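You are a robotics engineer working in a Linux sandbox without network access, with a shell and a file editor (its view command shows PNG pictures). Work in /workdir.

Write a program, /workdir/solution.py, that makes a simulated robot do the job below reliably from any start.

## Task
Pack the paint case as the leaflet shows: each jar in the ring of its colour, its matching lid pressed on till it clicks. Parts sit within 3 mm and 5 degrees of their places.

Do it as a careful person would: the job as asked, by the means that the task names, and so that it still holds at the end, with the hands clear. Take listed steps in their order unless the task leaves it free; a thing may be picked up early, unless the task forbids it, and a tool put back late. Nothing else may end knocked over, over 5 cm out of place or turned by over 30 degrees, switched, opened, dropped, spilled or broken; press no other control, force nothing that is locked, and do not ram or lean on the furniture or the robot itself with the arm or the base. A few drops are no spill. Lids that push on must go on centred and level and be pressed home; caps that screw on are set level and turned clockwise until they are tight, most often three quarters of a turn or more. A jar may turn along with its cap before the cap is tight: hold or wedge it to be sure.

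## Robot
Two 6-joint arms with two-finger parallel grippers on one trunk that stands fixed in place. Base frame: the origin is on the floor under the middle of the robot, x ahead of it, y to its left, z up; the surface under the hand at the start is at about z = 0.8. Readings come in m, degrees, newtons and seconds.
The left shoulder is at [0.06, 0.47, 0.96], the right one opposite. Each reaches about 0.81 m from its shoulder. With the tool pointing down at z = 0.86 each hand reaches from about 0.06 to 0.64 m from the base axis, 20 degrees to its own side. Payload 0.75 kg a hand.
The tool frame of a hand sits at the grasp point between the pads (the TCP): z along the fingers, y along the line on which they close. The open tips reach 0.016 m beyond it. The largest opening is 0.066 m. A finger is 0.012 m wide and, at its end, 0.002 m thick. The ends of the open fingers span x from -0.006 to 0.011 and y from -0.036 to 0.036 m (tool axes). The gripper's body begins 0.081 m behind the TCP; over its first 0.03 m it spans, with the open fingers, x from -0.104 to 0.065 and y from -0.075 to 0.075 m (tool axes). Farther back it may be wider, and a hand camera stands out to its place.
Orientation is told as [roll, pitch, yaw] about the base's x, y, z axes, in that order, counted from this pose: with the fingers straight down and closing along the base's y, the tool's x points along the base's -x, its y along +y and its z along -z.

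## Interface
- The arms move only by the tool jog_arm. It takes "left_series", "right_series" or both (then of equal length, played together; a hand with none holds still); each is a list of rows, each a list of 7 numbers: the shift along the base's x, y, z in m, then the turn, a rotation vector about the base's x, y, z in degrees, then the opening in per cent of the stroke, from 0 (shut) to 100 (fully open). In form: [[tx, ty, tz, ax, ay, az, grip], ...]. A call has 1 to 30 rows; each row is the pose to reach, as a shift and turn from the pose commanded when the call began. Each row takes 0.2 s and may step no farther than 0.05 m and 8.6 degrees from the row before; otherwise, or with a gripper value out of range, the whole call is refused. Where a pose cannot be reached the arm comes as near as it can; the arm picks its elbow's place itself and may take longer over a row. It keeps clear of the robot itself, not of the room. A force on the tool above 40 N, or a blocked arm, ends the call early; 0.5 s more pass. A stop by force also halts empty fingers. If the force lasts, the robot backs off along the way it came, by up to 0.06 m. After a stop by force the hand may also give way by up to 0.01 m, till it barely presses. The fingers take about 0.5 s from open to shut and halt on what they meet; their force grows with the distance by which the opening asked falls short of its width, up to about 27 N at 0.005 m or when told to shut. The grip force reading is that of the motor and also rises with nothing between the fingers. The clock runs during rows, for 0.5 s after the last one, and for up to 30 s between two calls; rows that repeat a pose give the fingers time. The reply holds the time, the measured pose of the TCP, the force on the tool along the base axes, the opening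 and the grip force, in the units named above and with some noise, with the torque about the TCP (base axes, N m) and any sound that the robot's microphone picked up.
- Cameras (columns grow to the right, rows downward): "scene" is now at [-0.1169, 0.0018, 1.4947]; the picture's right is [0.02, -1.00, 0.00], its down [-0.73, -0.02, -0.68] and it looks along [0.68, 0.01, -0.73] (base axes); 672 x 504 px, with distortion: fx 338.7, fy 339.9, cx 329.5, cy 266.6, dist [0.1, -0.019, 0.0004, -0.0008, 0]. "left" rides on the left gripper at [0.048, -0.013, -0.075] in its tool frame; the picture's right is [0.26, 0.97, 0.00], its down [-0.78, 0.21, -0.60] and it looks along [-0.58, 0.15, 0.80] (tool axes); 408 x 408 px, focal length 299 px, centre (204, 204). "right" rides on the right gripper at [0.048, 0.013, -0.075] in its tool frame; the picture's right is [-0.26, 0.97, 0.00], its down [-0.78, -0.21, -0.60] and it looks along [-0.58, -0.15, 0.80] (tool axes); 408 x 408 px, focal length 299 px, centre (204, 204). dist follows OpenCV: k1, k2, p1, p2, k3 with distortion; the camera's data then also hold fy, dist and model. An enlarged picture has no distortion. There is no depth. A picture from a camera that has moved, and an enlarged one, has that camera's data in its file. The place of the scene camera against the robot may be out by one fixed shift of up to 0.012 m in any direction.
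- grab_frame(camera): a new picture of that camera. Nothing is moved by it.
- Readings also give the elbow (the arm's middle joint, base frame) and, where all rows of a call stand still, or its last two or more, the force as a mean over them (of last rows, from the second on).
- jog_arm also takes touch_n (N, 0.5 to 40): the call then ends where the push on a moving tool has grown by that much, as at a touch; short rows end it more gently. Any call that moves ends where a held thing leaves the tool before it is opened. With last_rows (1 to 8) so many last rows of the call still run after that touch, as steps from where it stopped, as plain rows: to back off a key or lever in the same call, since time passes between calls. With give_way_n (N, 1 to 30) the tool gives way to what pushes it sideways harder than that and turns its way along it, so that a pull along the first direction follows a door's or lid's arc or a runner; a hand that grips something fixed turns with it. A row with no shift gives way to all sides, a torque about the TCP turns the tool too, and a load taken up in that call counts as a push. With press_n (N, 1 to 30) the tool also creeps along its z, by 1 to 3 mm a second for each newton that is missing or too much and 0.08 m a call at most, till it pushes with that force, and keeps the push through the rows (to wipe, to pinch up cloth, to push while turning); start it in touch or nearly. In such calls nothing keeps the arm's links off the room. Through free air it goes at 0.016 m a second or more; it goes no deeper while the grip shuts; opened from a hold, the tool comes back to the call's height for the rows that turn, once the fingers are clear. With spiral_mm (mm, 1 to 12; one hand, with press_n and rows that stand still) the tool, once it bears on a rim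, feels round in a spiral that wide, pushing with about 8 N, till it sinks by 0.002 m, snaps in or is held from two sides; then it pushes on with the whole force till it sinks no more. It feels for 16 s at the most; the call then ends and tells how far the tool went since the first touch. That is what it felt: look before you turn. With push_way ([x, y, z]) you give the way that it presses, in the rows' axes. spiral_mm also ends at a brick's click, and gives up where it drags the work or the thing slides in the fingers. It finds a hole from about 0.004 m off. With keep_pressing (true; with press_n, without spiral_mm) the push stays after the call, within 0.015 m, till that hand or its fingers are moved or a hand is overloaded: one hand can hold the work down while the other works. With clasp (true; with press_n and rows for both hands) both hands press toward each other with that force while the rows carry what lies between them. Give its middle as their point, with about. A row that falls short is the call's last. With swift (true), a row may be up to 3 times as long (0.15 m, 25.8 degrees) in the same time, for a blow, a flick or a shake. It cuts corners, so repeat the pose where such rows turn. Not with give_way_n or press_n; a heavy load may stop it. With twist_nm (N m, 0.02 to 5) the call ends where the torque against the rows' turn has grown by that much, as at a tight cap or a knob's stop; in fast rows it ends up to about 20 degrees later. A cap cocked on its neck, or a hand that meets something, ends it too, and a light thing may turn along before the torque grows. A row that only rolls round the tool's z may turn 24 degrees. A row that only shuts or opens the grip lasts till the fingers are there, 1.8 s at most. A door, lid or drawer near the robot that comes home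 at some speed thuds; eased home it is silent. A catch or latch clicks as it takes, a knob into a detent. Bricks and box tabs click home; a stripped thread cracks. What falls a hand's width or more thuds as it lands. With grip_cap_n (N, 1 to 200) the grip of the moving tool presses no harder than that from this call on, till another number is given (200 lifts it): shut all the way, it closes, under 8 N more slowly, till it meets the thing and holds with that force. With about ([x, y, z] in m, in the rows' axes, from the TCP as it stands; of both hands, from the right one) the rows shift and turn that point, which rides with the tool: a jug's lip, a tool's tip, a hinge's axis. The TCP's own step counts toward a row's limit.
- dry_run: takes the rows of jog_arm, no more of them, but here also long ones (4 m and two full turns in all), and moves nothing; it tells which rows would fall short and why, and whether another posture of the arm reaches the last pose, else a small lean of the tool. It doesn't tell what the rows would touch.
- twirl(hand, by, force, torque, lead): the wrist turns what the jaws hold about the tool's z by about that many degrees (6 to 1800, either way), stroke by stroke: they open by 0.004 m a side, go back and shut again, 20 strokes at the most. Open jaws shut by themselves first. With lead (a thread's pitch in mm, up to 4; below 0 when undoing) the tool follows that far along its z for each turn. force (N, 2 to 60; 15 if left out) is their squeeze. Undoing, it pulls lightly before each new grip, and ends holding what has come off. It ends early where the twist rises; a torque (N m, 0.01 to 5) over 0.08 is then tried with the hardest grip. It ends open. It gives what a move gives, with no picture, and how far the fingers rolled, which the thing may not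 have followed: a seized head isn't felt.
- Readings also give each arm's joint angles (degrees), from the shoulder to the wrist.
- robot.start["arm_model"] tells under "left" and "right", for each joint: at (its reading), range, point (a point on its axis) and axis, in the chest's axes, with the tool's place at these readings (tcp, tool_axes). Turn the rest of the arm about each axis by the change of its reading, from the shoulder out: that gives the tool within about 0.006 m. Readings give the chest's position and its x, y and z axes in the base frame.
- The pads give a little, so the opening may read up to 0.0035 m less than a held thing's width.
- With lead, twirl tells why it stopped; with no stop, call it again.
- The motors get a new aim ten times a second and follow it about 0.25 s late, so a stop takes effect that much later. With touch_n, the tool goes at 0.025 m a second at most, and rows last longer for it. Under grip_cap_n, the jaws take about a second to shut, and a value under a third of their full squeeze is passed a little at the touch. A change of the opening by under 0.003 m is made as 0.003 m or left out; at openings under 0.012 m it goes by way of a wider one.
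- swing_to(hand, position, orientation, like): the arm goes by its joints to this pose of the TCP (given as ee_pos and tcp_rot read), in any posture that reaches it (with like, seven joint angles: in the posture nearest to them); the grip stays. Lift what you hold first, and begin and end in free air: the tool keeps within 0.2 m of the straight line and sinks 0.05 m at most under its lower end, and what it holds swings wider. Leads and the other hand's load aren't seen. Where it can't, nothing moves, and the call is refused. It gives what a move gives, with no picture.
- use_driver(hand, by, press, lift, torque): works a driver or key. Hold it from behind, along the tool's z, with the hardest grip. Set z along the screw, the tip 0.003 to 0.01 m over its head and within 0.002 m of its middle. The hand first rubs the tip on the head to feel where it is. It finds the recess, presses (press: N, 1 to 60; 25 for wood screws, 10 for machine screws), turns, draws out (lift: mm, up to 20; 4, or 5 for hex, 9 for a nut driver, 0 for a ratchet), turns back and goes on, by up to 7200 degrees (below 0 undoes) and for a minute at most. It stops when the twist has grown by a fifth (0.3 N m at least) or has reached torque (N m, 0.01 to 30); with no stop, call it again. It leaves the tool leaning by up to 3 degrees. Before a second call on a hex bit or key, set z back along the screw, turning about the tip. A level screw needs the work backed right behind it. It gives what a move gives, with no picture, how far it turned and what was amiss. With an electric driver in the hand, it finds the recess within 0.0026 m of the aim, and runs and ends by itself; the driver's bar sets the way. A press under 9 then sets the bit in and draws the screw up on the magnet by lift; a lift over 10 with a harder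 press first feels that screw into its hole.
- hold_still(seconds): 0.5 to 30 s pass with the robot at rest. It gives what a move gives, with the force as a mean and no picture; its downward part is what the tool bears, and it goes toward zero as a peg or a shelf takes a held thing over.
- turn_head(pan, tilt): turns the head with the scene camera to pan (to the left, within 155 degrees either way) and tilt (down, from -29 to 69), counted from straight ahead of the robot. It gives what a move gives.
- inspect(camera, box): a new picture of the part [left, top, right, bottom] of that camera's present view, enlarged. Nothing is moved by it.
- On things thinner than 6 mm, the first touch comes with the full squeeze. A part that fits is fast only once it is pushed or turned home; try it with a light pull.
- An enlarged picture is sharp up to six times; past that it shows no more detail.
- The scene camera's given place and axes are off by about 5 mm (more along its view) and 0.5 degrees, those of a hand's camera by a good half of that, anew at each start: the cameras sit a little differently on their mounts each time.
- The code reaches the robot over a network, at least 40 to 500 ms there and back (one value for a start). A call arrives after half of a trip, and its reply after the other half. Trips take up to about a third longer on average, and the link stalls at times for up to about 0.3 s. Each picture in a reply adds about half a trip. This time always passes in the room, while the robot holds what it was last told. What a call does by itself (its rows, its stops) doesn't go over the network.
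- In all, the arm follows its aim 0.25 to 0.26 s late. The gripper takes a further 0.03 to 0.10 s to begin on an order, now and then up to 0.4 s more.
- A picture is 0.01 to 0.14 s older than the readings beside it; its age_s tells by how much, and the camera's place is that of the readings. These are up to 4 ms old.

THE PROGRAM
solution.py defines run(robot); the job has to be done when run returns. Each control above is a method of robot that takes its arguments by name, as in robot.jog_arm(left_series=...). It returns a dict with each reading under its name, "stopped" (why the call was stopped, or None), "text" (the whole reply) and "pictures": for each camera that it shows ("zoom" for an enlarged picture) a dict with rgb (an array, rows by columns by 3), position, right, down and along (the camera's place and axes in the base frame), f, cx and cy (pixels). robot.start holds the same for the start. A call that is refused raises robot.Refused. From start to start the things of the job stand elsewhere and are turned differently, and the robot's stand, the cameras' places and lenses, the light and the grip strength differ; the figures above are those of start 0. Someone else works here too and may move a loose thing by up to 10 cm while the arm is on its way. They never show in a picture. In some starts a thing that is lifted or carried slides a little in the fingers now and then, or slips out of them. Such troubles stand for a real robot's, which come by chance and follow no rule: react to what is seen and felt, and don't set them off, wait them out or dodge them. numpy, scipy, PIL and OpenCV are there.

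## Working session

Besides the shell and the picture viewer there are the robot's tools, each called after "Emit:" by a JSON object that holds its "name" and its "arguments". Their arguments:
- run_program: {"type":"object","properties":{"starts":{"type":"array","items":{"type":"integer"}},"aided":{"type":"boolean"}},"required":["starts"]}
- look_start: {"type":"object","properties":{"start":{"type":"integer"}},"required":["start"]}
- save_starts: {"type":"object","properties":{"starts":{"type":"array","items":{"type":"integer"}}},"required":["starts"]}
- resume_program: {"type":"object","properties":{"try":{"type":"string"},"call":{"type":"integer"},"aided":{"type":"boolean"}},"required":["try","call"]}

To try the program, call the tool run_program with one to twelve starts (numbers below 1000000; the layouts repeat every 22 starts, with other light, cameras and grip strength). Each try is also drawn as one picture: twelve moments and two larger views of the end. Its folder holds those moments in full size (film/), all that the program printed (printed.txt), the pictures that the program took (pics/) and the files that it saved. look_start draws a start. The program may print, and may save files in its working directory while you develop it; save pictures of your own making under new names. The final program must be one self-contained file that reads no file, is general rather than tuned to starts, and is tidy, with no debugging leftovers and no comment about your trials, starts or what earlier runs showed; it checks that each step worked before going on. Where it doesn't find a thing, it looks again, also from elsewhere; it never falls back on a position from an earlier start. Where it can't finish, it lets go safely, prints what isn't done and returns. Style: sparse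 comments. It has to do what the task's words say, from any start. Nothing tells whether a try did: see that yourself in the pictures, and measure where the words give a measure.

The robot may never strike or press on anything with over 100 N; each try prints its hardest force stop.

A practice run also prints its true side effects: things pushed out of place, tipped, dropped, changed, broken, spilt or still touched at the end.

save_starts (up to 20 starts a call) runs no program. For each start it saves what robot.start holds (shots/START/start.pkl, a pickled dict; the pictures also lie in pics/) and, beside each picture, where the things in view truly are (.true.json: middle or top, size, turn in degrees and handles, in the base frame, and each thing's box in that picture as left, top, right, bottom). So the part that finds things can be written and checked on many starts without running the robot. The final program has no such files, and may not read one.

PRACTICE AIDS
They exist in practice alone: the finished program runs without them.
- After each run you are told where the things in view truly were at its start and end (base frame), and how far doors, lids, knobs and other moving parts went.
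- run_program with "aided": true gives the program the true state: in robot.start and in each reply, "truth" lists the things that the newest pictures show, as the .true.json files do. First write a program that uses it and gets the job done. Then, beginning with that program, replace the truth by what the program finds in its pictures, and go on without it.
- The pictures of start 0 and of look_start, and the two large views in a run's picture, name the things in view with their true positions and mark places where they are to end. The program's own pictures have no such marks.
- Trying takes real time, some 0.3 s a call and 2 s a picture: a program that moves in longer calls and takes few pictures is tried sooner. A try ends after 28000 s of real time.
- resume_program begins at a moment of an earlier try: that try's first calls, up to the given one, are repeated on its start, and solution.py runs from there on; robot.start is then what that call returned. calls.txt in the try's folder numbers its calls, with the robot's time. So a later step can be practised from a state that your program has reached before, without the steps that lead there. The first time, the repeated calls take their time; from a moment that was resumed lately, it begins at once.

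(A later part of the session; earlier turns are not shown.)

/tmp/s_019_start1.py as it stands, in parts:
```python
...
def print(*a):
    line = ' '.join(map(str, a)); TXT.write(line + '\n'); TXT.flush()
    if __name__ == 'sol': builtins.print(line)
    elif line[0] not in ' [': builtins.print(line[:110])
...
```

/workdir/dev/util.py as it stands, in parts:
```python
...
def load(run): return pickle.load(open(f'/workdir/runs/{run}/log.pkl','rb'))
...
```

```bash
cd /workdir && cat dev/lg.sh dev/hook.py dev/drop.py && dev/lg.sh 025_start10 | cut -c1-200 | head -120
```

```text
#!/bin/bash
# lg.sh RUN : compact log
grep -v -E "^  \[[0-9]+\] (ready|press |ends)" /workdir/runs/$1/log.txt | python3 -c "
import sys,re
out=[]
for l in sys.stdin:
    l=l.rstrip(); m=re.match(r'\s*\[(\d+)\] (\w+) (.*)',l)
    if m and m[2]=='fetch':
        k=re.match(r'(.*?) (left|right) cost (\S+) lean (\S+) pinch \[(.*?)\] tilt (\d+) stops (\d+)',m[3]); out.append(f'\n[{m[1]}] {k[1]} {k[2][0]} c{k[3]} l{k[4]} t{k[6]}'+(f' s{k[7]}' if k[7]!='1' else ''))
    elif m and m[2]=='deliver':
        k=re.search(r'cost (\S+) stop (\d+)',m[3]); out.append(f' >c{k[1]}'+(f' RELAY' if k[2]!='0' else ''))
    elif m and m[2]=='peck': out.append('x' if 'STUCK' in l else '.')
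    elif m and m[2]=='review': pass
    elif m and m[2]=='sunk': out.append('_')
    elif m and m[2]=='grasp': out.append(' g')
    elif m and m[2] in('placed','pressed'): out.append(' '+m[2][:3]+' '+re.sub(r'\s+',' ',l[l.find('true@')+8:]) if 'true@' in l else ' '+m[2][:3])
    elif 'LOST' in l: out.append(f' L({m[2][0]}:{m[3].split(\" share\")[0]})')
    elif l.startswith('  search'): out.append(' S:'+l[9:60])
    else: out.append('\n  !! '+l[:150])
print(''.join(out))"


# ---- dev hook
import pickle, time
np.set_printoptions(precision=2, suppress=True, linewidth=170)
LOG = []
import builtins
TXT = open('log.txt', 'w'); SHORT = []
def print(*a):
    line = ' '.join(map(str, a)); TXT.write(line + '\n'); TXT.flush()
    if __name__ == 'sol': builtins.print(line)
    elif line[0] not in ' [': builtins.print(line[:110])
class Logged:
    def __init__(s, robot):
        s.robot = robot; s.start = robot.start; s.Refused = robot.Refused; s.n = 0; s.truth = {}; s.clock = 0
        s.keep('start', {}, s.start)
    def keep(s, name, k, r):
        LOG.append((name, k, r)); s.clock = r.get('clock', s.clock)
        for t in r.get('truth', []):
            n = t['name']
            for w in (' pigment', 'teal stone ', 'brown binder ', 'white mixing ', 'pink brush ', 'beech paint '): n = n.replace(w, '')
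            s.truth[n.replace('jar lid', 'lid')] = dict(t, call=s.n)
    def __getattr__(s, name):
        def f(**k):
            r = getattr(s.robot, name)(**k); s.n += 1; s.keep(name, k, r); return r
        return f
def dump(): pickle.dump(LOG, open('log.pkl', 'wb'))
VERB = [1]; SAVE = [0]
def trace(cell, pic, thing, sight, T, d, S, share, there):
    R = cell.robot; T2 = T @ twist(d)
    if VERB[0] > 1 or (VERB[0] and not there):
        print(f'   [{R.n}] {pic.arm.name if pic.arm else "scene"} {thing.name} share {share:.2f} paint {sight.painted(T2):.2f} d', d[:3] * 1e3, d[3:] / DEG, f'mah {np.sqrt(d @ np.linalg.solve(S, d)):.1f}', '' if there else 'LOST', '' if there or not len(sight.skin(T2)[0]) else np.percentile(pic.colour(sight.skin(T2)[0]), [20, 50, 80], axis=0).T.ravel())
    if SAVE[0]:
        k = 2 if pic.arm else 1
        if not hasattr(pic, 'dbg'): pic.dbg = cv2.resize((np.clip(pic.rgb, 0, 1) ** .7 * 255).astype('u1'), None, fx=k, fy=k, interpolation=cv2.INTER_CUBIC)[..., ::-1].copy(); pic.n = R.n
        for u in sight.outline(T2, 1500)[1]: cv2.circle(pic.dbg, tuple(((u * k - .5) * 16).astype(int)), 11, (255, 255, 0) if there else (0, 0, 255), -1, cv2.LINE_AA, 4)
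        cv2.imwrite(f'ov_{pic.n:04d}.jpg', pic.dbg)
def err(A, B):
    "A relative to B: world shift mm, world turn deg"
    return np.r_[(A[:3, 3] - B[:3, 3]) * 1e3, rotvec(A[:3, :3] @ B[:3, :3].T) / DEG]
def true_pose(R, name):
    t = R.truth[name]; return pose(rz(t['yaw'] * DEG), [*t['centre'][:2], t['foot_top_z'][0]])
def trace_search(cell, thing, found, pic):
    f = sorted([(round(float(m), 2), round(tilt(B) / DEG), tuple((B[:2, 3] * 1e3).round().astype(int).tolist())) for m, B in found], reverse=True)
    if not f or f[0][0] < .5 or cell.robot.n > 20: print('  search', pic.arm.name[0] if pic.arm else 's', thing.name, f[:3])
def true_off(cell, thing):
    "true middle of the thing in the case frame, from its goal"
    R = cell.robot
    if thing.name not in R.truth or 'case' not in R.truth: return ''
    t = R.truth[thing.name]; C = true_pose(R, 'case'); G = inv(cell.case.pose) @ cell.goal(thing)
    return f"true@{t['call']} {(carry(inv(C), np.array(t['centre'])) - carry(G, thing.shape.middle)) * 1e3} tilt {t['tilt']}"
def note(cell, what, thing, arm, *a):
    n = cell.robot.n
    def off():
        G = cell.goal(thing); E = inv(cell.case.pose[:, :] ) @ thing.pose; G = inv(cell.case.pose) @ G; e = err(E, G)
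        e[3:5] = np.cross(UP, E[:3, 2])[:2] / DEG; e[5] = wrap((heading(E[:, 0]) - heading(G[:, 0])) * thing.turns) / max(thing.turns, 1) / DEG
        return e
    lean = np.arccos(-arm.pose[2, 2].clip(-1, 1)) / DEG
    if what == 'fetch': s = f'{arm.name} cost {a[0]:.1f} lean {np.arccos(-a[1].tool[2, 2]) / DEG:.0f} pinch {carry(a[1].tool, PINCH) * 1e3} tilt {tilt(thing.pose) / DEG:.0f} stops {len(cell.route.stops)} t={time.time() - T0:.0f} clock={cell.robot.clock:.0f}'
    elif what == 'grasp': s = f'{err(arm.pose, a[0])} lean {lean:.0f} z {thing.pose[2, 3]:.4f}'
    elif what == 'deliver': s = f'cost {a[0]:.1f} stop {a[1]} w {arm.width * 1e3:.1f} ' + (str(cell.route.stops[a[1]][0][:3, 2:].T.ravel()) if a[1] else '')
    elif what == 'press': s = f'F {a[0]} above {a[1] * 1e3:.1f} drift {err(arm.pose, a[2])} read {a[3][arm.name + "_wrist_force"]} {arm.clicked} {a[3]["stopped"] or ""}'
    elif what == 'ends': s = f'{a[0] * 1e3} {off()}'
    elif what == 'peck': s = f'{a[0] * 1e3:.0f} {"STUCK" if a[1] else "ok"} {off()}'
    elif what == 'ready': s = f'{off()} lean {lean:.0f}'
    else: s = f'{off()} {true_off(cell, thing)}'
    print(('' if what == 'fetch' else '  ') + f'[{n}] {what} {thing.name if thing else ""} {s}')
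T0 = time.time(); _run = run
def run(robot):
    R = Logged(robot)
    try: _run(R)
    finally: dump(); print(f'END calls {R.n} t={time.time() - T0:.0f} clock={R.clock:.0f}')
VERB[0]=1; SAVE[0]=0
del STEPS[2:]
_deliver = Packer.deliver; DROPPED = set()
def deliver(self, arm):
    thing = arm.load
    if thing.name not in DROPPED:
        DROPPED.add(thing.name)
        rng = np.random.default_rng(int(abs(self.case.pose[0, 3]) * 1e6) + len(DROPPED))
        T = shifted(arm.pose, [rng.uniform(-.012, .012), rng.uniform(0, .03), rng.uniform(0, .04)])
        T[:3, :3] = rot(rng.normal(0, 5, 3) * DEG) @ T[:3, :3]
        arm.straight(T); arm.squeeze(.03); self.robot.hold_still(seconds=1)
        print('DROPPED', thing.name, self.robot.truth[thing.name]['centre'], self.robot.truth[thing.name]['yaw'], self.robot.truth[thing.name]['tilt'])
        arm.load = None; self.lose(thing)
        raise Lost('dropped')
    _deliver(self, arm)
Packer.deliver = deliver

[22] pale divider r c0.1 l0 t0 g
  !! DROPPED pale divider [0.41, -0.323, 0.836] -101.0 8
  !! dropped S:s pale divider [(0.75, 4, (425, -335)), (0.52, 49,  S:r pale divider [(0.8, 6, (421, -328)), (0.79, 5, (4
[46] pale divider r c0.1 l0 t7 g >c0.0._ pla [ 0.34 -0.14 0. ] tilt 0
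[73] dark divider r c0.1 l0 t0 g
  !! DROPPED dark divider [0.487, -0.321, 0.814] -108.0 90
  !! dropped S:s dark divider [(0.83, 90, (478, -323)), (0.83, 90, S:r dark divider [(0.73, 90, (477, -321)), (0.73, 90,
[107] dark divider r c7.6 l90 t90 s17 g >c7.3 RELAY_ L(r:dark divider)
  !! the dark divider has not stayed where it was set down S:s dark divider [(0.69, 87, (453, -53)), (0.65, 89,  S:r dark divider [(0.64, 89, (454, -53)), (0.64, 88, 
[151] dark divider r c7.4 l90 t88 s17 g >c6.3 RELAY L(r:case)_
[174] dark divider r c2.4 l32 t89 L(r:dark divider)
  !! the dark divider is not where it was S:s dark divider [(0.79, 91, (428, -248)), (0.78, 92, S:r dark divider [(0.56, 96, (421, -247)), (0.56, 95,
[197] dark divider r c8.1 l90 t91 s17 L(r:dark divider)
  !! the dark divider is not where it was S:s dark divider [(0.78, 92, (430, -249)), (0.78, 92, S:r dark divider [(0.8, 94, (416, -243)), (0.78, 97, 
[220] dark divider r c8.9 l90 t90 s17 L(r:dark divider)
  !! the dark divider is not where it was S:s dark divider [(0.78, 92, (430, -249)), (0.78, 91, S:r dark divider [(0.71, 94, (417, -240)), (0.71, 94,
[243] dark divider r c10.2 l90 t90 s17 L(r:dark divider)
  !! the dark divider is not where it was S:s dark divider [(0.79, 91, (429, -249)), (0.78, 92, S:r dark divider [(0.79, 93, (414, -243)), (0.79, 93,
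[266] dark divider r c11.0 l90 t90 s17 g >c6.8 RELAY
  !! the dark divider is caught on the way down_
[304] dark divider r c11.0 l90 t90 s17 g >c6.8 RELAY
  !! the dark divider is caught on the way down >c6.8 RELAY
  !! the dark divider is caught on the way down >c7.5 RELAY
  !! the dark divider is caught on the way down >c7.4 RELAY_ L(r:dark divider)
  !! the dark divider has not stayed where it was set down S:s dark divider [(0.68, 91, (389, -65)), (0.68, 91,  S:r dark divider [(0.68, 92, (390, -62)), (0.68, 92, 
[366] dark divider r c11.6 l90 t91 s17 g >c7.3 RELAY
  !! the dark divider is caught on the way down >c7.3 RELAY_ L(r:dark divider)
  !! the dark divider has not stayed where it was set down S:s dark divider [(0.72, 91, (468, -57)), (0.59, 89,  S:r dark divider [(0.64, 90, (464, -59)), (0.64, 90, 
[414] dark divider r c9.0 l90 t90 s17 g >c6.2 RELAY_
[437] dark divider r c2.3 l32 t87 L(r:dark divider)
  !! the dark divider is not where it was S:s dark divider [(0.58, 90, (524, -91)), (0.52, 92,  S:r dark divider [(0.68, 90, (500, -86)), (0.56, 87, 
[462] dark divider r c7.4 l90 t90 s17 g >c6.4 RELAY
  !! the dark divider is caught on the way down >c6.4 RELAY_ L(r:dark divider)
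  !! the dark divider has not stayed where it was set down S:s dark divider [(0.73, 90, (393, -59)), (0.71, 90,  S:r dark divider [(0.69, 92, (395, -61)), (0.68, 91, 
[512] dark divider r c12.4 l90 t91 s17 g >c8.0 RELAY L(r:case)_ L(r:dark divider)
  !! the dark divider has not stayed where it was set down S:s dark divider [(0.84, 91, (490, -231)), (0.8, 91,  S:r dark divider [(0.77, 95, (485, -227)), (0.76, 96,
[557] dark divider r c8.2 l90 t91 s17 L(r:dark divider)
  !! the dark divider is not where it was S:s dark divider [(0.84, 91, (490, -231)), (0.81, 91, S:r dark divider [(0.82, 90, (481, -226)), (0.82, 90,
[580] dark divider r c9.6 l90 t90 s17 g >c7.8 RELAY_ L(r:dark divider)
  !! the dark divider has not stayed where it was set down S:s dark divider [(0.72, 89, (387, -249)), (0.72, 88, S:r dark divider [(0.62, 84, (386, -240)), (0.61, 84,
[624] dark divider r c9.1 l90 t89 s17 g >c7.3 RELAY_
[648] dark divider r c3.3 l40 t86
  !! the dark divider has to be taken in another way
[651] dark divider r c3.3 l40 t88
  !! the dark divider has to be taken in another way
  !! Not done: dark divider
  !! END calls 655 t=1341 clock=1248
```

```bash
cd /workdir && cat src/h_plan.py src/f_arm.py
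```

```text
# ---------------------------------------------------------------- planning

NEVER, BLOCKED, CROWDED, RELAY = 1e3, 70, 6, 3
TAKE, LET_GO = 6 * MM, 4 * MM
LEANS = np.array([0] + [sign * a for a in (8, 16, 24, 32, 40, 48, 56, 70, 80, 90, 100, 112) for sign in (1, -1)]) * DEG


class Terrain:
    """The heights of what stands on the table, widened by three margins."""
    CELL, LAYER, CORNER, CELLS = 2 * MM, 15 * MM, np.array([0, -.9]), np.array([480, 900])

    def __init__(self, clouds):
        z = np.zeros(self.CELLS, np.float32)
        for X in clouds:
            np.maximum.at(z, self.cell(X), X[:, 2])
        self.tight, self.wide, self.far = (
            cv2.dilate(z, cv2.getStructuringElement(cv2.MORPH_ELLIPSE if n > 3 else cv2.MORPH_RECT, (n, n)))
            for n in (3, 9, 25))

    def cell(self, X):
        return tuple(np.moveaxis(np.clip(((X[..., :2] - self.CORNER) / self.CELL).astype(int), 0, self.CELLS - 1), -1, 0))

    def depth(self):
        """For each layer of height, how far sideways a cell lies inside what stands there."""
        return np.array([cv2.distanceTransform((self.wide > TABLE + k * self.LAYER).astype(np.uint8), cv2.DIST_L2, 3)
                         for k in range(8)]) * self.CELL

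    def shortfall(self, X):
        """How much higher these points would have to be to clear all that stands near them."""
        return (np.maximum(self.far[self.cell(X)], TABLE + .03) - X[..., 2]).max()

    def cost(self, T, width, ground):
        """How badly the gripper crowds things at these poses."""
        P = hand_points(width)
        X = P @ T[:, :3, :3].transpose(0, 2, 1) + T[:, None, :3, 3]
        cell, z, body = self.cell(X), X[..., 2], P[:, 2] < -.065
        hard = np.where(body, self.wide[cell] + 3 * MM, self.tight[cell]) - z
        layer = np.clip((z - TABLE) / self.LAYER, 0, 7).astype(int)
        hard = np.minimum(hard, self.depth[(layer, *cell)] - 5 * MM * ~body)
        soft = np.where(body, self.far[cell] + 12 * MM, self.wide[cell] + 2 * MM) - z
        low = (ground + np.where(body, 12 * MM, 1 * MM) - z).max(1)
        return (ramp(soft.max(1), 0, 10 * MM) * 1.5 + ramp(low, -1.5 * MM, 0) * .3 + (low > 0) * NEVER
                + (hard.max(1) > 0) * (CROWDED + 1000 * hard.max(1)))


def strain(arm, T):
    """How awkward these tool poses are for an arm."""
    q, span = arm.solve(T)
    inside = ((q > RANGES[:, 0] + 5 * DEG) & (q < RANGES[:, 1] - 5 * DEG)).all(-1)
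    ok = inside & (span < STRETCH - .002) & (span > .22) & (q[..., 4] > 10 * DEG) & (abs(q[..., 3]) < 130 * DEG)
    lean = np.arccos(np.clip(-T[..., 2, 2], -1, 1))
    return (NEVER * ~ok + 1.5 * ramp(span, .545, STRETCH) ** 2 + 2 * ramp(q[..., 4], 35 * DEG, 10 * DEG) ** 2
            + .3 * (q[..., 5] / np.pi) ** 2 + (q[..., 5] / np.pi) ** 8 + .4 * (lean / (30 * DEG)) ** 2)


def backed(T, distance):
    return shifted(T, -T[..., :3, 2] * distance)


def spins(thing):
    n = thing.turns or 36
    return np.array([pose(rz(2 * np.pi * k / n)) for k in range(n)])


def levelled(thing, B):
    """A round thing's pose, turned about its axis so that its y lies level."""
    return B if thing.turns or tilt(B) < DEG else B @ pose(rz(heading(B[2])))


def ground_under(thing, B):
    """How high the wood beside a resting thing may be: one that leans does so on a board's edge."""
    lowest = carry(B, thing.shape.cloud)[:, 2].min()
    if thing.kind == 'divider' and tilt(B) > 60 * DEG:
        return lowest - 3 * MM
    return lowest + (BOARD - MM if tilt(B) > 7 * DEG else 0)


class Grasp:
    """A way to hold a thing, but for a turn about the thing's axis."""

    def __init__(self, along, height, width, penalty, lean):
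        R = pointing(0, lean)
        self.tool = pose(R, np.array([along, 0, height]) * MM - R @ PINCH)
        self.width = width * MM
        self.cost = penalty + .3 * min(abs(lean) / (30 * DEG), 2) ** 2


class EdgeGrasp(Grasp):
    """A hold on the long edges of a divider that lies flat, with the fingertips down at the wood."""

    def __init__(self, along, penalty, lean):
        super().__init__(along, 0, 40, penalty, lean)
        lowest = carry(self.tool, hand_points(self.width)[:8])[:, 2].min()
        self.tool = pose(rx(np.pi / 2), UP * 20 * MM) @ raised(self.tool, -2.6 * MM - lowest)


def ease(arm, T, opening, terrain, ground):
    """The cost of bringing the gripper to each of these poses."""
    cost = np.maximum(strain(arm, T), strain(arm, raised(backed(T, 25 * MM), 20 * MM)) - .5) + 3 * T[..., 2, 1] ** 2
    ok = cost < NEVER
    if ok.any():
        cost[ok] += terrain.cost(T[ok], min(opening, OPEN), ground)
    return cost


def reluctance(thing, T):
    """The cost of turning the tool in a way that has gone wrong with this thing before."""
    return sum(1.2 * ramp((T[..., :3, :3] * S[:3, :3]).sum((-2, -1)), 2.2, 3) for S in thing.shunned[-3:])


def rate(arm, thing, B, margin, terrain):
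    """The cost of each grasp, in each of its spins, of a thing that rests at B; and the tool's poses."""
    tools = levelled(thing, B) @ spins(thing) @ np.array([g.tool for g in thing.grips])[:, None]
    widths, costs = np.array([g.width for g in thing.grips]), np.zeros(tools.shape[:2])
    for width in set(widths):
        costs[widths == width] = ease(arm, tools[widths == width], width + 2 * margin, terrain, ground_under(thing, B))
    return costs + reluctance(thing, tools), tools


class Route:
    """The cheapest way for a thing to the first of some stops; at the others it may be set down and taken anew."""

    def __init__(self, arms, thing, stops, terrain):
        self.arms, self.thing, self.stops, self.terrain = arms, thing, stops, terrain
        self.own = np.array([g.cost for g in thing.grips])
        rates = np.array([[rate(arm, thing, B, LET_GO, terrain)[0].min(1) for arm in arms] for B, _ in stops])
        tolls = np.array([toll for _, toll in stops])
        self.resting = np.where(np.arange(len(stops)) == 0, 0, np.inf)
        for _ in range(4):
            self.held = (rates + self.resting[:, None, None]).min(0)
            self.resting[1:] = (tolls + (rates + self.own + self.held).min((1, 2)))[1:]

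    def start(self):
        """The cost of the whole way from where the thing rests, the arm that takes it and the grasp's number."""
        total = self.own + self.held + [rate(arm, self.thing, self.thing.pose, TAKE, self.terrain)[0].min(1)
                                        for arm in self.arms]
        a, g = np.unravel_index(total.argmin(), total.shape)
        return total.min(), self.arms[a], g

    def next_stop(self, arm):
        """For the thing as it is held: the cost of the rest of the way, the stop's number and the spin."""
        thing = self.thing
        opening, total = arm.width + 2 * LET_GO, np.zeros((len(self.stops), len(spins(thing))))
        for k, (B, _) in enumerate(self.stops):
            T = B @ spins(thing) @ inv(thing.value)
            total[k] = (self.resting[k] + reluctance(thing, T)
                        + ease(arm, T, opening, self.terrain, ground_under(thing, B) - 1.5 * MM))
        stop, spin = np.unravel_index(total.argmin(), total.shape)
        return total.min(), stop, spins(thing)[spin]


# ---------------------------------------------------------------- arms

DOWN = np.diag([-1.0, 1.0, -1.0])
RANGES = np.array([(-175, 175), (-104, 70), (2, 178), (-175, 175), (-105, 126), (-175, 175)]) * DEG
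UPPER, FORE, WRIST = np.hypot(.06, .3), .3, .1997
CROOK = np.arctan2(.06, .3)
STRETCH = .597
OPEN = .066
STIFFNESS = np.array([43, 265, 227, 22, 37, 10])
FLEX = spread(.4 * MM, .2 * DEG)


def pointing(yaw, lean=0.0):
    return rz(yaw) @ ry(-lean) @ DOWN


def chain(side, q):
    """The frames of the six joints and the tool's."""
    steps = ((rz(side * q[0]), (.06, -.47 * side, .96)), (ry(q[1]), (0, 0, 0)), (ry(q[2]), (.06, 0, .3)),
             (rz(side * q[3]), (0, 0, FORE)), (ry(q[4]), (0, 0, 0)), (rz(side * q[5]), (0, 0, 0)),
             (None, (0, 0, WRIST)))
    return list(itertools.accumulate((pose(*step) for step in steps), np.matmul))


def solve(side, T):
    """Joint angles for tool poses, elbow up and wrist bent down, and the span from shoulder to wrist."""
    R = T[..., :3, :3]
    x, y, h = np.moveaxis(T[..., :3, 3] - WRIST * R[..., 2] - (.06, -.47 * side, .96), -1, 0)
    waist, span = np.arctan2(y, x), np.sqrt(x ** 2 + y ** 2 + h ** 2)
    reach = np.minimum(span, STRETCH + .006)
    bend = np.arccos(np.clip((reach ** 2 - UPPER ** 2 - FORE ** 2) / (2 * UPPER * FORE), -1, 1))
    upper = np.arccos(np.clip(h / reach, -1, 1)) - np.arctan2(FORE * np.sin(bend), UPPER + FORE * np.cos(bend))
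    cw, sw, cp, sp = np.cos(waist), np.sin(waist), np.cos(upper + bend), np.sin(upper + bend)
    back = np.stack([cw * cp, sw * cp, -sp, -sw, cw, 0 * cw, cw * sp, sw * sp, cp], -1).reshape(R.shape)
    M = back @ R
    return np.stack([side * waist, upper - CROOK, bend + CROOK, side * np.arctan2(M[..., 1, 2], M[..., 0, 2]),
                     np.arccos(np.clip(M[..., 2, 2], -1, 1)), side * np.arctan2(M[..., 2, 1], -M[..., 2, 0])], -1), span


class Arm:
    """One arm. Joint angles are as read; poses are where the tool is believed truly to be."""

    def __init__(self, robot, name, belief):
        self.robot, self.name, self.belief = robot, name, belief
        self.side = -1 if name == 'left' else 1
        self.base = Part(belief, np.eye(4), spread(1 * MM, .1 * DEG))
        self.errors = Part(belief, np.eye(4), spread(1.5 * DEG, 1.5 * DEG))
        self.flex = Part(belief, np.eye(4), FLEX)
        self.q, self.width, self.grip = None, OPEN, OPEN
        self.load, self.hold, self.clicked = None, None, False
        self.read(robot.start)
        self.given_mount = inv(chain(self.side, self.q)[-1]) @ camera_pose(robot.start['pictures'][name])
        self.mount = Part(belief, self.given_mount, spread(np.array([2, 2, 4]) * MM, .3 * DEG))
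        self.band = np.array([.07, .75, .35, .15, .14, .05]) * DEG
        self.slack, self.aim = np.zeros(6), self.q

    def read(self, reply):
        roll, pitch, yaw = np.array(reply[self.name + '_tcp_rot']) * DEG
        self.width = reply[self.name + '_width']
        self.clicked |= any(sound in reply.get('text', '') for sound in ('snap', 'click'))
        self.note(pose(rz(yaw) @ ry(pitch) @ rx(roll) @ DOWN, reply[self.name + '_ee_pos']))

    def note(self, reading):
        q = solve(self.side, reading)[0]
        if self.q is not None:
            moved = np.linalg.norm(q - self.q) / DEG
            keep = np.exp(-moved / 40)
            self.flex.value = twist(untwist(self.flex.value) * keep)
            self.flex.fade(keep, FLEX * (1 - keep ** 2))
            self.errors.loosen(.008 * DEG * moved ** .5, .008 * DEG * moved ** .5)
        self.q = q

    def links(self, q):
        return [self.base.value @ F for F in chain(self.side, q + untwist(self.errors.value))]

    def at(self, q):
        return self.links(q)[-1] @ self.flex.value

    @property
    def pose(self):
        return self.at(self.q)

    def frame(self):
        *joints, T = self.links(self.q)
        J = self.base.after(self.belief.origin())[1]
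        axes = np.array([F[:3, 1] if i in (1, 2, 4) else F[:3, 2] * self.side for i, F in enumerate(joints)])
        J[:, self.errors.span] = np.c_[np.cross([F[:3, 3] for F in joints], axes), axes].T
        return self.flex.after((T, J))

    def solve(self, T):
        q, span = solve(self.side, inv(self.base.value) @ T @ inv(self.flex.value))
        return q - untwist(self.errors.value), span

    def line(self, A, B, step):
        n = int(np.ceil(max(gap(A, B)[0] / step, gap(A, B)[1] / (200 * step), 1)))
        return list(self.solve(np.array([between(A, B, (k + 1) / n) for k in range(n)]))[0])

    def jog(self, aims):
        """Commands joint angles, a row each; returns the reply of the last call made."""
        reply = None
        for first in range(0, len(aims), 30):
            start, rows = chain(self.side, self.aim)[-1], []
            for q in aims[first:first + 30]:
                T = chain(self.side, q)[-1]
                rows.append(np.r_[T[:3, 3] - start[:3, 3], rotvec(T[:3, :3] @ start[:3, :3].T) / DEG,
                                  np.clip(100 * self.grip / OPEN, 0, 100)].tolist())
            reply = self.robot.jog_arm(**{self.name + '_series': rows})
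            self.aim = q
            self.read(reply)
            if reply['stopped']:
                self.anchor(0 * self.slack)
                break
        return reply

    def anchor(self, slack):
        self.slack, self.aim = slack, self.q + slack

    def follow(self, path, free=True):
        """Leads the joints along a path, each ahead by its friction. In free air, a miss is put down to the aim."""
        aims, last, before = [], self.aim - self.slack, self.aim
        gain = .6 + .4 * ramp(np.linalg.norm(path[-1] - last), 0, 20 * DEG)
        for q in path:
            self.slack = np.clip(self.slack + 8 * (q - last), -self.band, self.band)
            shift, turn = gap(*(chain(self.side, a)[-1] for a in (before, q + self.slack)))
            n = int(np.ceil(max(shift / .042, turn / (7.5 * DEG), 1)))
            aims += [before + (q + self.slack - before) * (k + 1) / n for k in range(n)]
            last, before = q, aims[-1]
        reply = self.jog(aims)
        if reply['stopped']:
            raise Trouble(f'the {self.name} arm was stopped: {reply["stopped"]}')
        if free:
            self.aim = self.aim + gain * (self.q + self.slack - self.aim)
        return reply

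    def straight(self, T, step=10 * MM, free=True):
        return self.follow(self.line(self.at(self.aim - self.slack), T, step), free)

    def run_up(self, T, way, length):
        """A path to a pose along a way, which draws back first so that each joint arrives from a known side."""
        start = shifted(T, -way * length)
        first, q = self.solve(start)[0], self.solve(T)[0]
        sign = np.where(q - first + [0, .1 * DEG, 0, 0, 0, 0] < 0, -1, 1)
        back = first - sign * np.array([.3, .25, .3, .6, .6, .6]) * DEG
        return [back, back, first] + self.line(start, T, max(2.5 * MM, length / 6))

    def give(self, force):
        """How far the joints' aims must lead for the tool to press straight down with this force."""
        J = self.frame()[1][:, self.errors.span]
        torque = -force * (J[:3] + np.cross(J[3:].T, carry(self.pose, PINCH)).T)[2]
        return torque / STIFFNESS + np.clip(4 * torque / STIFFNESS, -self.band, self.band)

    def squeeze(self, width):
        self.grip = np.clip(width, 0, OPEN)
        return self.jog([self.aim] * 2)

    def screens(self, own):
        """The shapes by which the arm hides things, from its own camera or from another."""
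        links, T = self.links(self.q), self.pose
        bones = [pose(aligning(UP, unit(links[i + 1][:3, 3] - links[i][:3, 3])), links[i][:3, 3]) for i in (1, 2)]
        return [(finger_shape(self.width), T, -.8 * MM)] + (
            [] if own else [(HAND_SHAPE, T, -3 * MM)] + [(LINK_SHAPE, B, 0) for B in bones])
```

```bash
cd /workdir && cat > /tmp/q.py <<'E'
import pickle,sys,numpy as np
run,lo,hi,name=sys.argv[1],int(sys.argv[2]),int(sys.argv[3]),sys.argv[4]
L=pickle.load(open(f'/workdir/runs/{run}/log.pkl','rb'))
for i in range(lo,hi+1):
    n,k,r=L[i]
    t=[t for t in r.get('truth',[]) if name in t['name']]
    c=[t for t in r.get('truth',[]) if 'case' in t['name']]
    s=''
    if 'right_ee_pos' in r: s=f"{np.round(r['right_ee_pos'],4)} {r['right_tcp_rot']} w {r['right_width']}"
    print(i,n,s,[(x['centre'],x['yaw'],x['tilt']) for x in t],[(x['centre'],x['yaw']) for x in c][:1] if i==lo else '', r.get('stopped') or '', 'THUD' if 'thud' in r.get('text','') else '')
E
python3 /tmp/q.py 025_start10 118 131 'dark'; python3 /tmp/q.py 025_start10 164 178 'dark'; sed -n 1,400p runs/025_start10/log.txt | grep -E "^\s*\[(1[0-7][0-9])\]" | cut -c1-200
```

```text
118 jog_arm [ 0.4678 -0.2173  0.9874] [37.5, 7.8, -5.3] w 0.0389 [([0.423, -0.193, 0.968], -19.0, 53)] [([0.402, -0.045, 0.817], -85.0)]  
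119 jog_arm [ 0.4404 -0.0815  0.9611] [6.5, -59.3, 90.6] w 0.0389 [([0.437, -0.075, 0.908], 81.0, 88)]   
120 grab_frame  [([0.437, -0.075, 0.908], 81.0, 88)]   
121 inspect  [([0.437, -0.075, 0.907], 81.0, 88)]   
122 jog_arm [ 0.4389 -0.08    0.9475] [2.4, -60.6, 93.7] w 0.0389 [([0.438, -0.072, 0.894], 97.0, 90)]   
123 jog_arm [ 0.4386 -0.0798  0.9434] [2.6, -60.5, 93.1] w 0.0389 [([0.438, -0.073, 0.89], 95.0, 90)]   
124 jog_arm [ 0.4385 -0.0799  0.9407] [2.9, -60.5, 92.8] w 0.0389 [([0.437, -0.073, 0.887], 94.0, 90)]   
125 jog_arm [ 0.438  -0.0801  0.9378] [2.9, -60.6, 92.7] w 0.0389 [([0.437, -0.073, 0.884], 94.0, 90)]   
126 jog_arm [ 0.4383 -0.0799  0.9341] [3.2, -60.5, 92.4] w 0.0389 [([0.437, -0.073, 0.881], 92.0, 90)]   
127 jog_arm [ 0.4379 -0.0797  0.9325] [3.0, -60.6, 92.7] w 0.0389 [([0.437, -0.073, 0.879], 93.0, 90)]   
128 jog_arm [ 0.4383 -0.0787  0.9323] [2.8, -61.1, 92.8] w 0.0389 [([0.437, -0.073, 0.879], 93.0, 90)]   
129 jog_arm [ 0.4383 -0.0785  0.9322] [2.5, -61.2, 93.1] w 0.049 [([0.427, -0.055, 0.836], 115.0, 88)]   
130 jog_arm [ 0.4386 -0.0952  0.967 ] [2.5, -60.8, 93.2] w 0.049 [([0.427, -0.055, 0.836], 115.0, 88)]   
131 grab_frame  [([0.427, -0.055, 0.836], 115.0, 88)]   
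164 inspect  [([0.383, -0.203, 0.915], 103.0, 89)] [([0.402, -0.045, 0.817], -85.0)]  
165 jog_arm [ 0.3838 -0.192   0.8908] [-0.2, 44.7, 94.6] w 0.0389 [([0.382, -0.204, 0.897], 95.0, 90)]   
166 jog_arm [ 0.3833 -0.1916  0.8857] [-0.1, 44.9, 95.2] w 0.0389 [([0.382, -0.203, 0.892], 96.0, 90)]   
167 jog_arm [ 0.3828 -0.1916  0.8817] [0.1, 44.9, 95.5] w 0.0389 [([0.381, -0.203, 0.888], 97.0, 90)]   
168 jog_arm [ 0.3821 -0.1914  0.8801] [0.4, 45.0, 95.5] w 0.0389 [([0.381, -0.204, 0.886], 99.0, 90)]   
169 jog_arm [ 0.3824 -0.1912  0.878 ] [0.5, 44.9, 95.6] w 0.0389 [([0.381, -0.203, 0.884], 99.0, 90)]   
170 jog_arm [ 0.3825 -0.1913  0.8744] [0.5, 44.9, 95.6] w 0.0389 [([0.381, -0.203, 0.88], 99.0, 90)]   
171 jog_arm [ 0.3824 -0.1911  0.8732] [0.4, 44.9, 95.4] w 0.0389 [([0.381, -0.203, 0.879], 98.0, 90)]   
172 jog_arm [ 0.382  -0.1909  0.8729] [0.5, 44.9, 95.5] w 0.049 [([0.382, -0.232, 0.836], 91.0, 95)]   
173 jog_arm [ 0.3835 -0.179   0.9116] [0.1, 45.3, 95.1] w 0.049 [([0.382, -0.232, 0.834], 91.0, 89)]   
174 grab_frame  [([0.382, -0.232, 0.834], 91.0, 89)]   
175 jog_arm [ 0.3206 -0.2234  0.9508] [-10.8, 53.8, 175.9] w 0.018 [([0.382, -0.232, 0.834], 91.0, 89)]   
176 grab_frame  [([0.382, -0.232, 0.834], 91.0, 89)]   
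177 jog_arm [ 0.3045 -0.4871  1.1098] [-5.4, 2.5, 5.3] w 0.018 [([0.382, -0.232, 0.834], 91.0, 89)]   
178 jog_arm [ 0.2969 -0.488   1.1233] [-1.1, 2.3, -0.5] w 0.018 [([0.382, -0.232, 0.834], 91.0, 89)]   
[107] fetch dark divider right cost 7.6 lean 90 pinch [45.   -3.96 20.  ] tilt 90 stops 17 t=273 clock=212
  [114] grasp dark divider [-0.41  0.41 -0.01  0.06 -0.02 -0.14] lean 14 z 0.8130
  [117] deliver dark divider cost 7.3 stop 8 w 38.9 [-1.   -0.09 -0.    0.46 -0.08  0.88]
  [128] sunk dark divider [-65.55  53.26  69.69  57.3   -0.23  89.  ] true@128 [-62.47  32.63  50.  ] tilt 90
   [131] right dark divider share 0.30 paint 0.04 d [ 1.55 -0.23  1.82] [ 0.03  0.35 -0.16] mah 1.7 LOST [ 29.66  41.85 204.58   0.21   0.32   0.42   0.06   0.52   0.73]
[151] fetch dark divider right cost 7.4 lean 90 pinch [15.   -4.38 20.  ] tilt 88 stops 17 t=367 clock=300
  [158] grasp dark divider [ 0.92 -1.45 -0.01  0.17  0.12 -0.34] lean 34 z 0.8349
  [161] deliver dark divider cost 6.3 stop 15 w 38.9 [-1.   -0.09 -0.    0.41 -0.21  0.88]
   [163] right case share 0.49 paint 0.00 d [0.47 1.07 0.38] [ 0.14  0.   -0.18] mah 0.7 LOST 
  [171] sunk dark divider [ 61.72 -14.38  69.33  57.29   0.11 -87.2 ] true@171 [ 62.15 -34.48  50.  ] tilt 90
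[174] fetch dark divider right cost 2.4 lean 32 pinch [-33.   0.  28.] tilt 89 stops 1 t=402 clock=339
   [176] right dark divider share 0.17 paint 0.35 d [ 0.43  1.43 -0.22] [-2.61 -0.03 -1.29] mah 2.0 LOST [17.42 26.38 34.18  0.3   0.39  0.53  0.38  0.44  0.64]
```

```bash
cd /workdir && for s in 6 21 18; do echo "== $s"; grep -E "DROPPED|search|fetch|stopped|not " runs/025_start$s/log.txt | cut -c1-170 | head -14; done; sed -n 1,200p src/c_models.py | grep -n -A22 "def divider_shape"; grep -n "TABLE\b.*=\|RIM.*=" src/*.py | head
```

```text
== 6
  search l red jar [(0.64, 16, (473, 509)), (0.58, 24, (471, 503)), (0.58, 24, (471, 503))]
  search l green jar [(0.65, 16, (493, 428)), (0.65, 16, (493, 428)), (0.64, 16, (492, 428))]
  search l blue lid [(0.69, 20, (453, 196)), (0.69, 19, (453, 196)), (0.69, 19, (453, 196))]
  search l white lid [(0.7, 26, (275, 449)), (0.7, 26, (275, 444)), (0.7, 18, (274, 449))]
[30] fetch pale divider right cost 0.0 lean 0 pinch [-25.   0.  28.] tilt 0 stops 1 t=152 clock=98
DROPPED pale divider [0.391, -0.253, 0.823] -68.0 68
  search s pale divider [(0.5, 104, (423, -232)), (0.5, 87, (317, -255)), (0.5, 76, (422, -192))]
  search r pale divider [(0.51, 92, (315, -253)), (0.5, 92, (316, -253)), (0.47, 91, (422, -231))]
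[65] fetch pale divider right cost 29.0 lean 90 pinch [-15.    -3.96  20.  ] tilt 86 stops 17 t=219 clock=166
the right arm was stopped: stopped in row 6 (right hand): the force on the tool passed its limit at 45 N (the readings are from after the stop); the commanded pose is now
[78] fetch pale divider right cost 24.3 lean 90 pinch [15.   -4.38 20.  ] tilt 86 stops 17 t=235 clock=187
the right arm was stopped: stopped in row 5 (right hand): the force on the tool passed its limit at 40 N (the readings are from after the stop); the commanded pose is now
[93] fetch pale divider right cost 26.9 lean 90 pinch [15.   -4.38 20.  ] tilt 90 stops 17 t=255 clock=212
the right arm was stopped: stopped in row 5 (right hand): the force on the tool passed its limit at 41 N (the readings are from after the stop); the commanded pose is now
== 21
  search r soap [(0.87, 20, (262, -340)), (0.87, 20, (262, -340)), (0.85, 20, (261, -340))]
  search l white lid [(0.45, 20, (327, 560)), (0.45, 20, (327, 560)), (0.45, 20, (327, 560))]
[27] fetch pale divider right cost 0.0 lean 0 pinch [-25.   0.  28.] tilt 0 stops 1 t=150 clock=94
DROPPED pale divider [0.383, -0.226, 0.84] -87.0 0
  search s pale divider [(0.56, 78, (392, -149)), (0.56, 78, (391, -149)), (0.52, 102, (397, -188))]
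  search r pale divider [(0.56, 89, (387, -186)), (0.55, 90, (359, -187)), (0.54, 90, (389, -186))]
[62] fetch pale divider right cost 7.6 lean 90 pinch [-15.    -4.24  20.  ] tilt 101 stops 17 t=228 clock=170
the right arm was stopped: stopped in row 8 (right hand): the force on the tool passed its limit at 40 N (the readings are from after the stop); the commanded pose is now
[79] fetch pale divider right cost 7.7 lean 90 pinch [-15.    -4.24  20.  ] tilt 99 stops 17 t=251 clock=199
the fingers did not close well on the pale divider
[98] fetch pale divider right cost 9.3 lean 90 pinch [-15.    -3.96  20.  ] tilt 93 stops 17 t=277 clock=230
the pale divider has not stayed where it was set down
  search s pale divider [(0.45, 2, (607, -15)), (0.35, 40, (498, -8)), (0.3, 135, (527, 63))]
  search r pale divider [(0.31, 39, (500, -9)), (0.29, 77, (501, -4)), (0.27, 1, (605, -17))]
== 18
  search r soap [(0.86, 17, (285, -288)), (0.86, 17, (284, -292)), (0.86, 16, (284, -292))]
  search l yellow lid [(0.77, 17, (254, 315)), (0.76, 17, (254, 316)), (0.76, 17, (254, 315))]
  search l red lid [(0.75, 23, (385, 210)), (0.75, 23, (384, 210)), (0.75, 23, (382, 210))]
[29] fetch pale divider right cost 0.1 lean 0 pinch [-25.   0.  28.] tilt 0 stops 1 t=146 clock=89
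DROPPED pale divider [0.424, -0.295, 0.84] -93.0 1
  search s pale divider [(0.77, 2, (439, -295)), (0.6, 102, (433, -241)), (0.59, 78, (432, -201))]
  search r pale divider [(0.79, 0, (430, -288)), (0.75, 1, (434, -282)), (0.64, 3, (436, -294))]
[54] fetch pale divider right cost 0.1 lean 0 pinch [-25.   0.  28.] tilt 0 stops 1 t=198 clock=137
[81] fetch dark divider right cost 0.1 lean 0 pinch [-33.   0.  28.] tilt 1 stops 1 t=228 clock=175
DROPPED dark divider [0.494, -0.285, 0.814] -93.0 124
  search s dark divider [(0.8, 123, (477, -275)), (0.75, 43, (506, -277)), (0.7, 132, (481, -270))]
  search r dark divider [(0.77, 46, (511, -277)), (0.77, 46, (510, -272)), (0.77, 46, (510, -277))]
[114] fetch dark divider right cost 4.3 lean 0 pinch [-33.   0.  28.] tilt 46 stops 17 t=288 clock=228
[128] fetch dark divider right cost 1003.6 lean 8 pinch [-33.   0.  28.] tilt 56 stops 17 t=306 clock=247
43:def divider_shape(length, paint, notch_up):
44-    s = Shape()
45-    X, Y, Z = np.eye(3)
46-    h, t, notch, face = length / 2, 2.82, 3.9, 1 if notch_up else -1
47-    mouth, back = 20 + 20 * face, 20 - 20 * face
48-    s.block((-notch, -t, min(20, back)), (notch, t, max(20, back)), paint)
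49-    for u in (-1, 1):
50-        s.block((min(u * notch, u * h), -t, 0), (max(u * notch, u * h), t, 40), paint)
51-        s.line((-h, t * u, back), (h, t * u, back), -Z * face, Y * u, paint)
52-        s.line((-notch, t * u, 20), (notch, t * u, 20), Z * face, Y * u, paint)
53-        s.line((u * h, -t, back), (u * h, t, back), -Z * face, X * u, paint)
54-        s.line((u * h, -t, mouth), (u * h, t, mouth), Z * face, X * u, paint)
55-        s.line((u * notch, -t, mouth), (u * notch, t, mouth), Z * face, -X * u, paint)
56-        for v in (-1, 1):
57-            s.line((u * notch, t * v, mouth), (u * h, t * v, mouth), Z * face, Y * v, paint)
58-            s.line((u * h, t * v, 0), (u * h, t * v, 40), X * u, Y * v, paint, weight=.4)
59-            s.line((u * notch, t * v, 20), (u * notch, t * v, mouth), -X * u, Y * v, paint, weight=.4)
60-    return s.done()
61-
62-
63-def jar_shape(c):
64-    return Shape().lathe([(0, 0, c, 1, 0), (17, 0, c, .3, 0), (17.9, 1, c, .4, 0), (17.9, 36, c, 1, 0),
65-                          (16.1, 37.9, 'neck', 1, 1), (16.1, 45.5, 'neck', 1, 0), (15.6, 46, 'neck', 1, 0),
src/a_geom.py:12:TABLE = 0.8
src/b_shapes.py:18:PAINT_TABLE = np.array(list(PAINTS.values()), np.float32)
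src/c_models.py:4:RIM, FLOOR, INSERT, GROOVE = 35, 9, 24.5, 3.6
src/c_models.py:27:            s.line((160 * w, 75 * v, 2), (160 * w, 75 * v, RIM), X * w, Y * v, 'beech', weight=.3)
src/c_models.py:33:            s.line((u0, 67 * v, FLOOR + 2), (u0, 67 * v, RIM), -Y * v, -X * w, 'beech', weight=.5)
src/c_models.py:39:            s.line((u1, v0, FLOOR + 2), (u1, v0, RIM), -X * w, -Y * v, 'beech', weight=.5)
```

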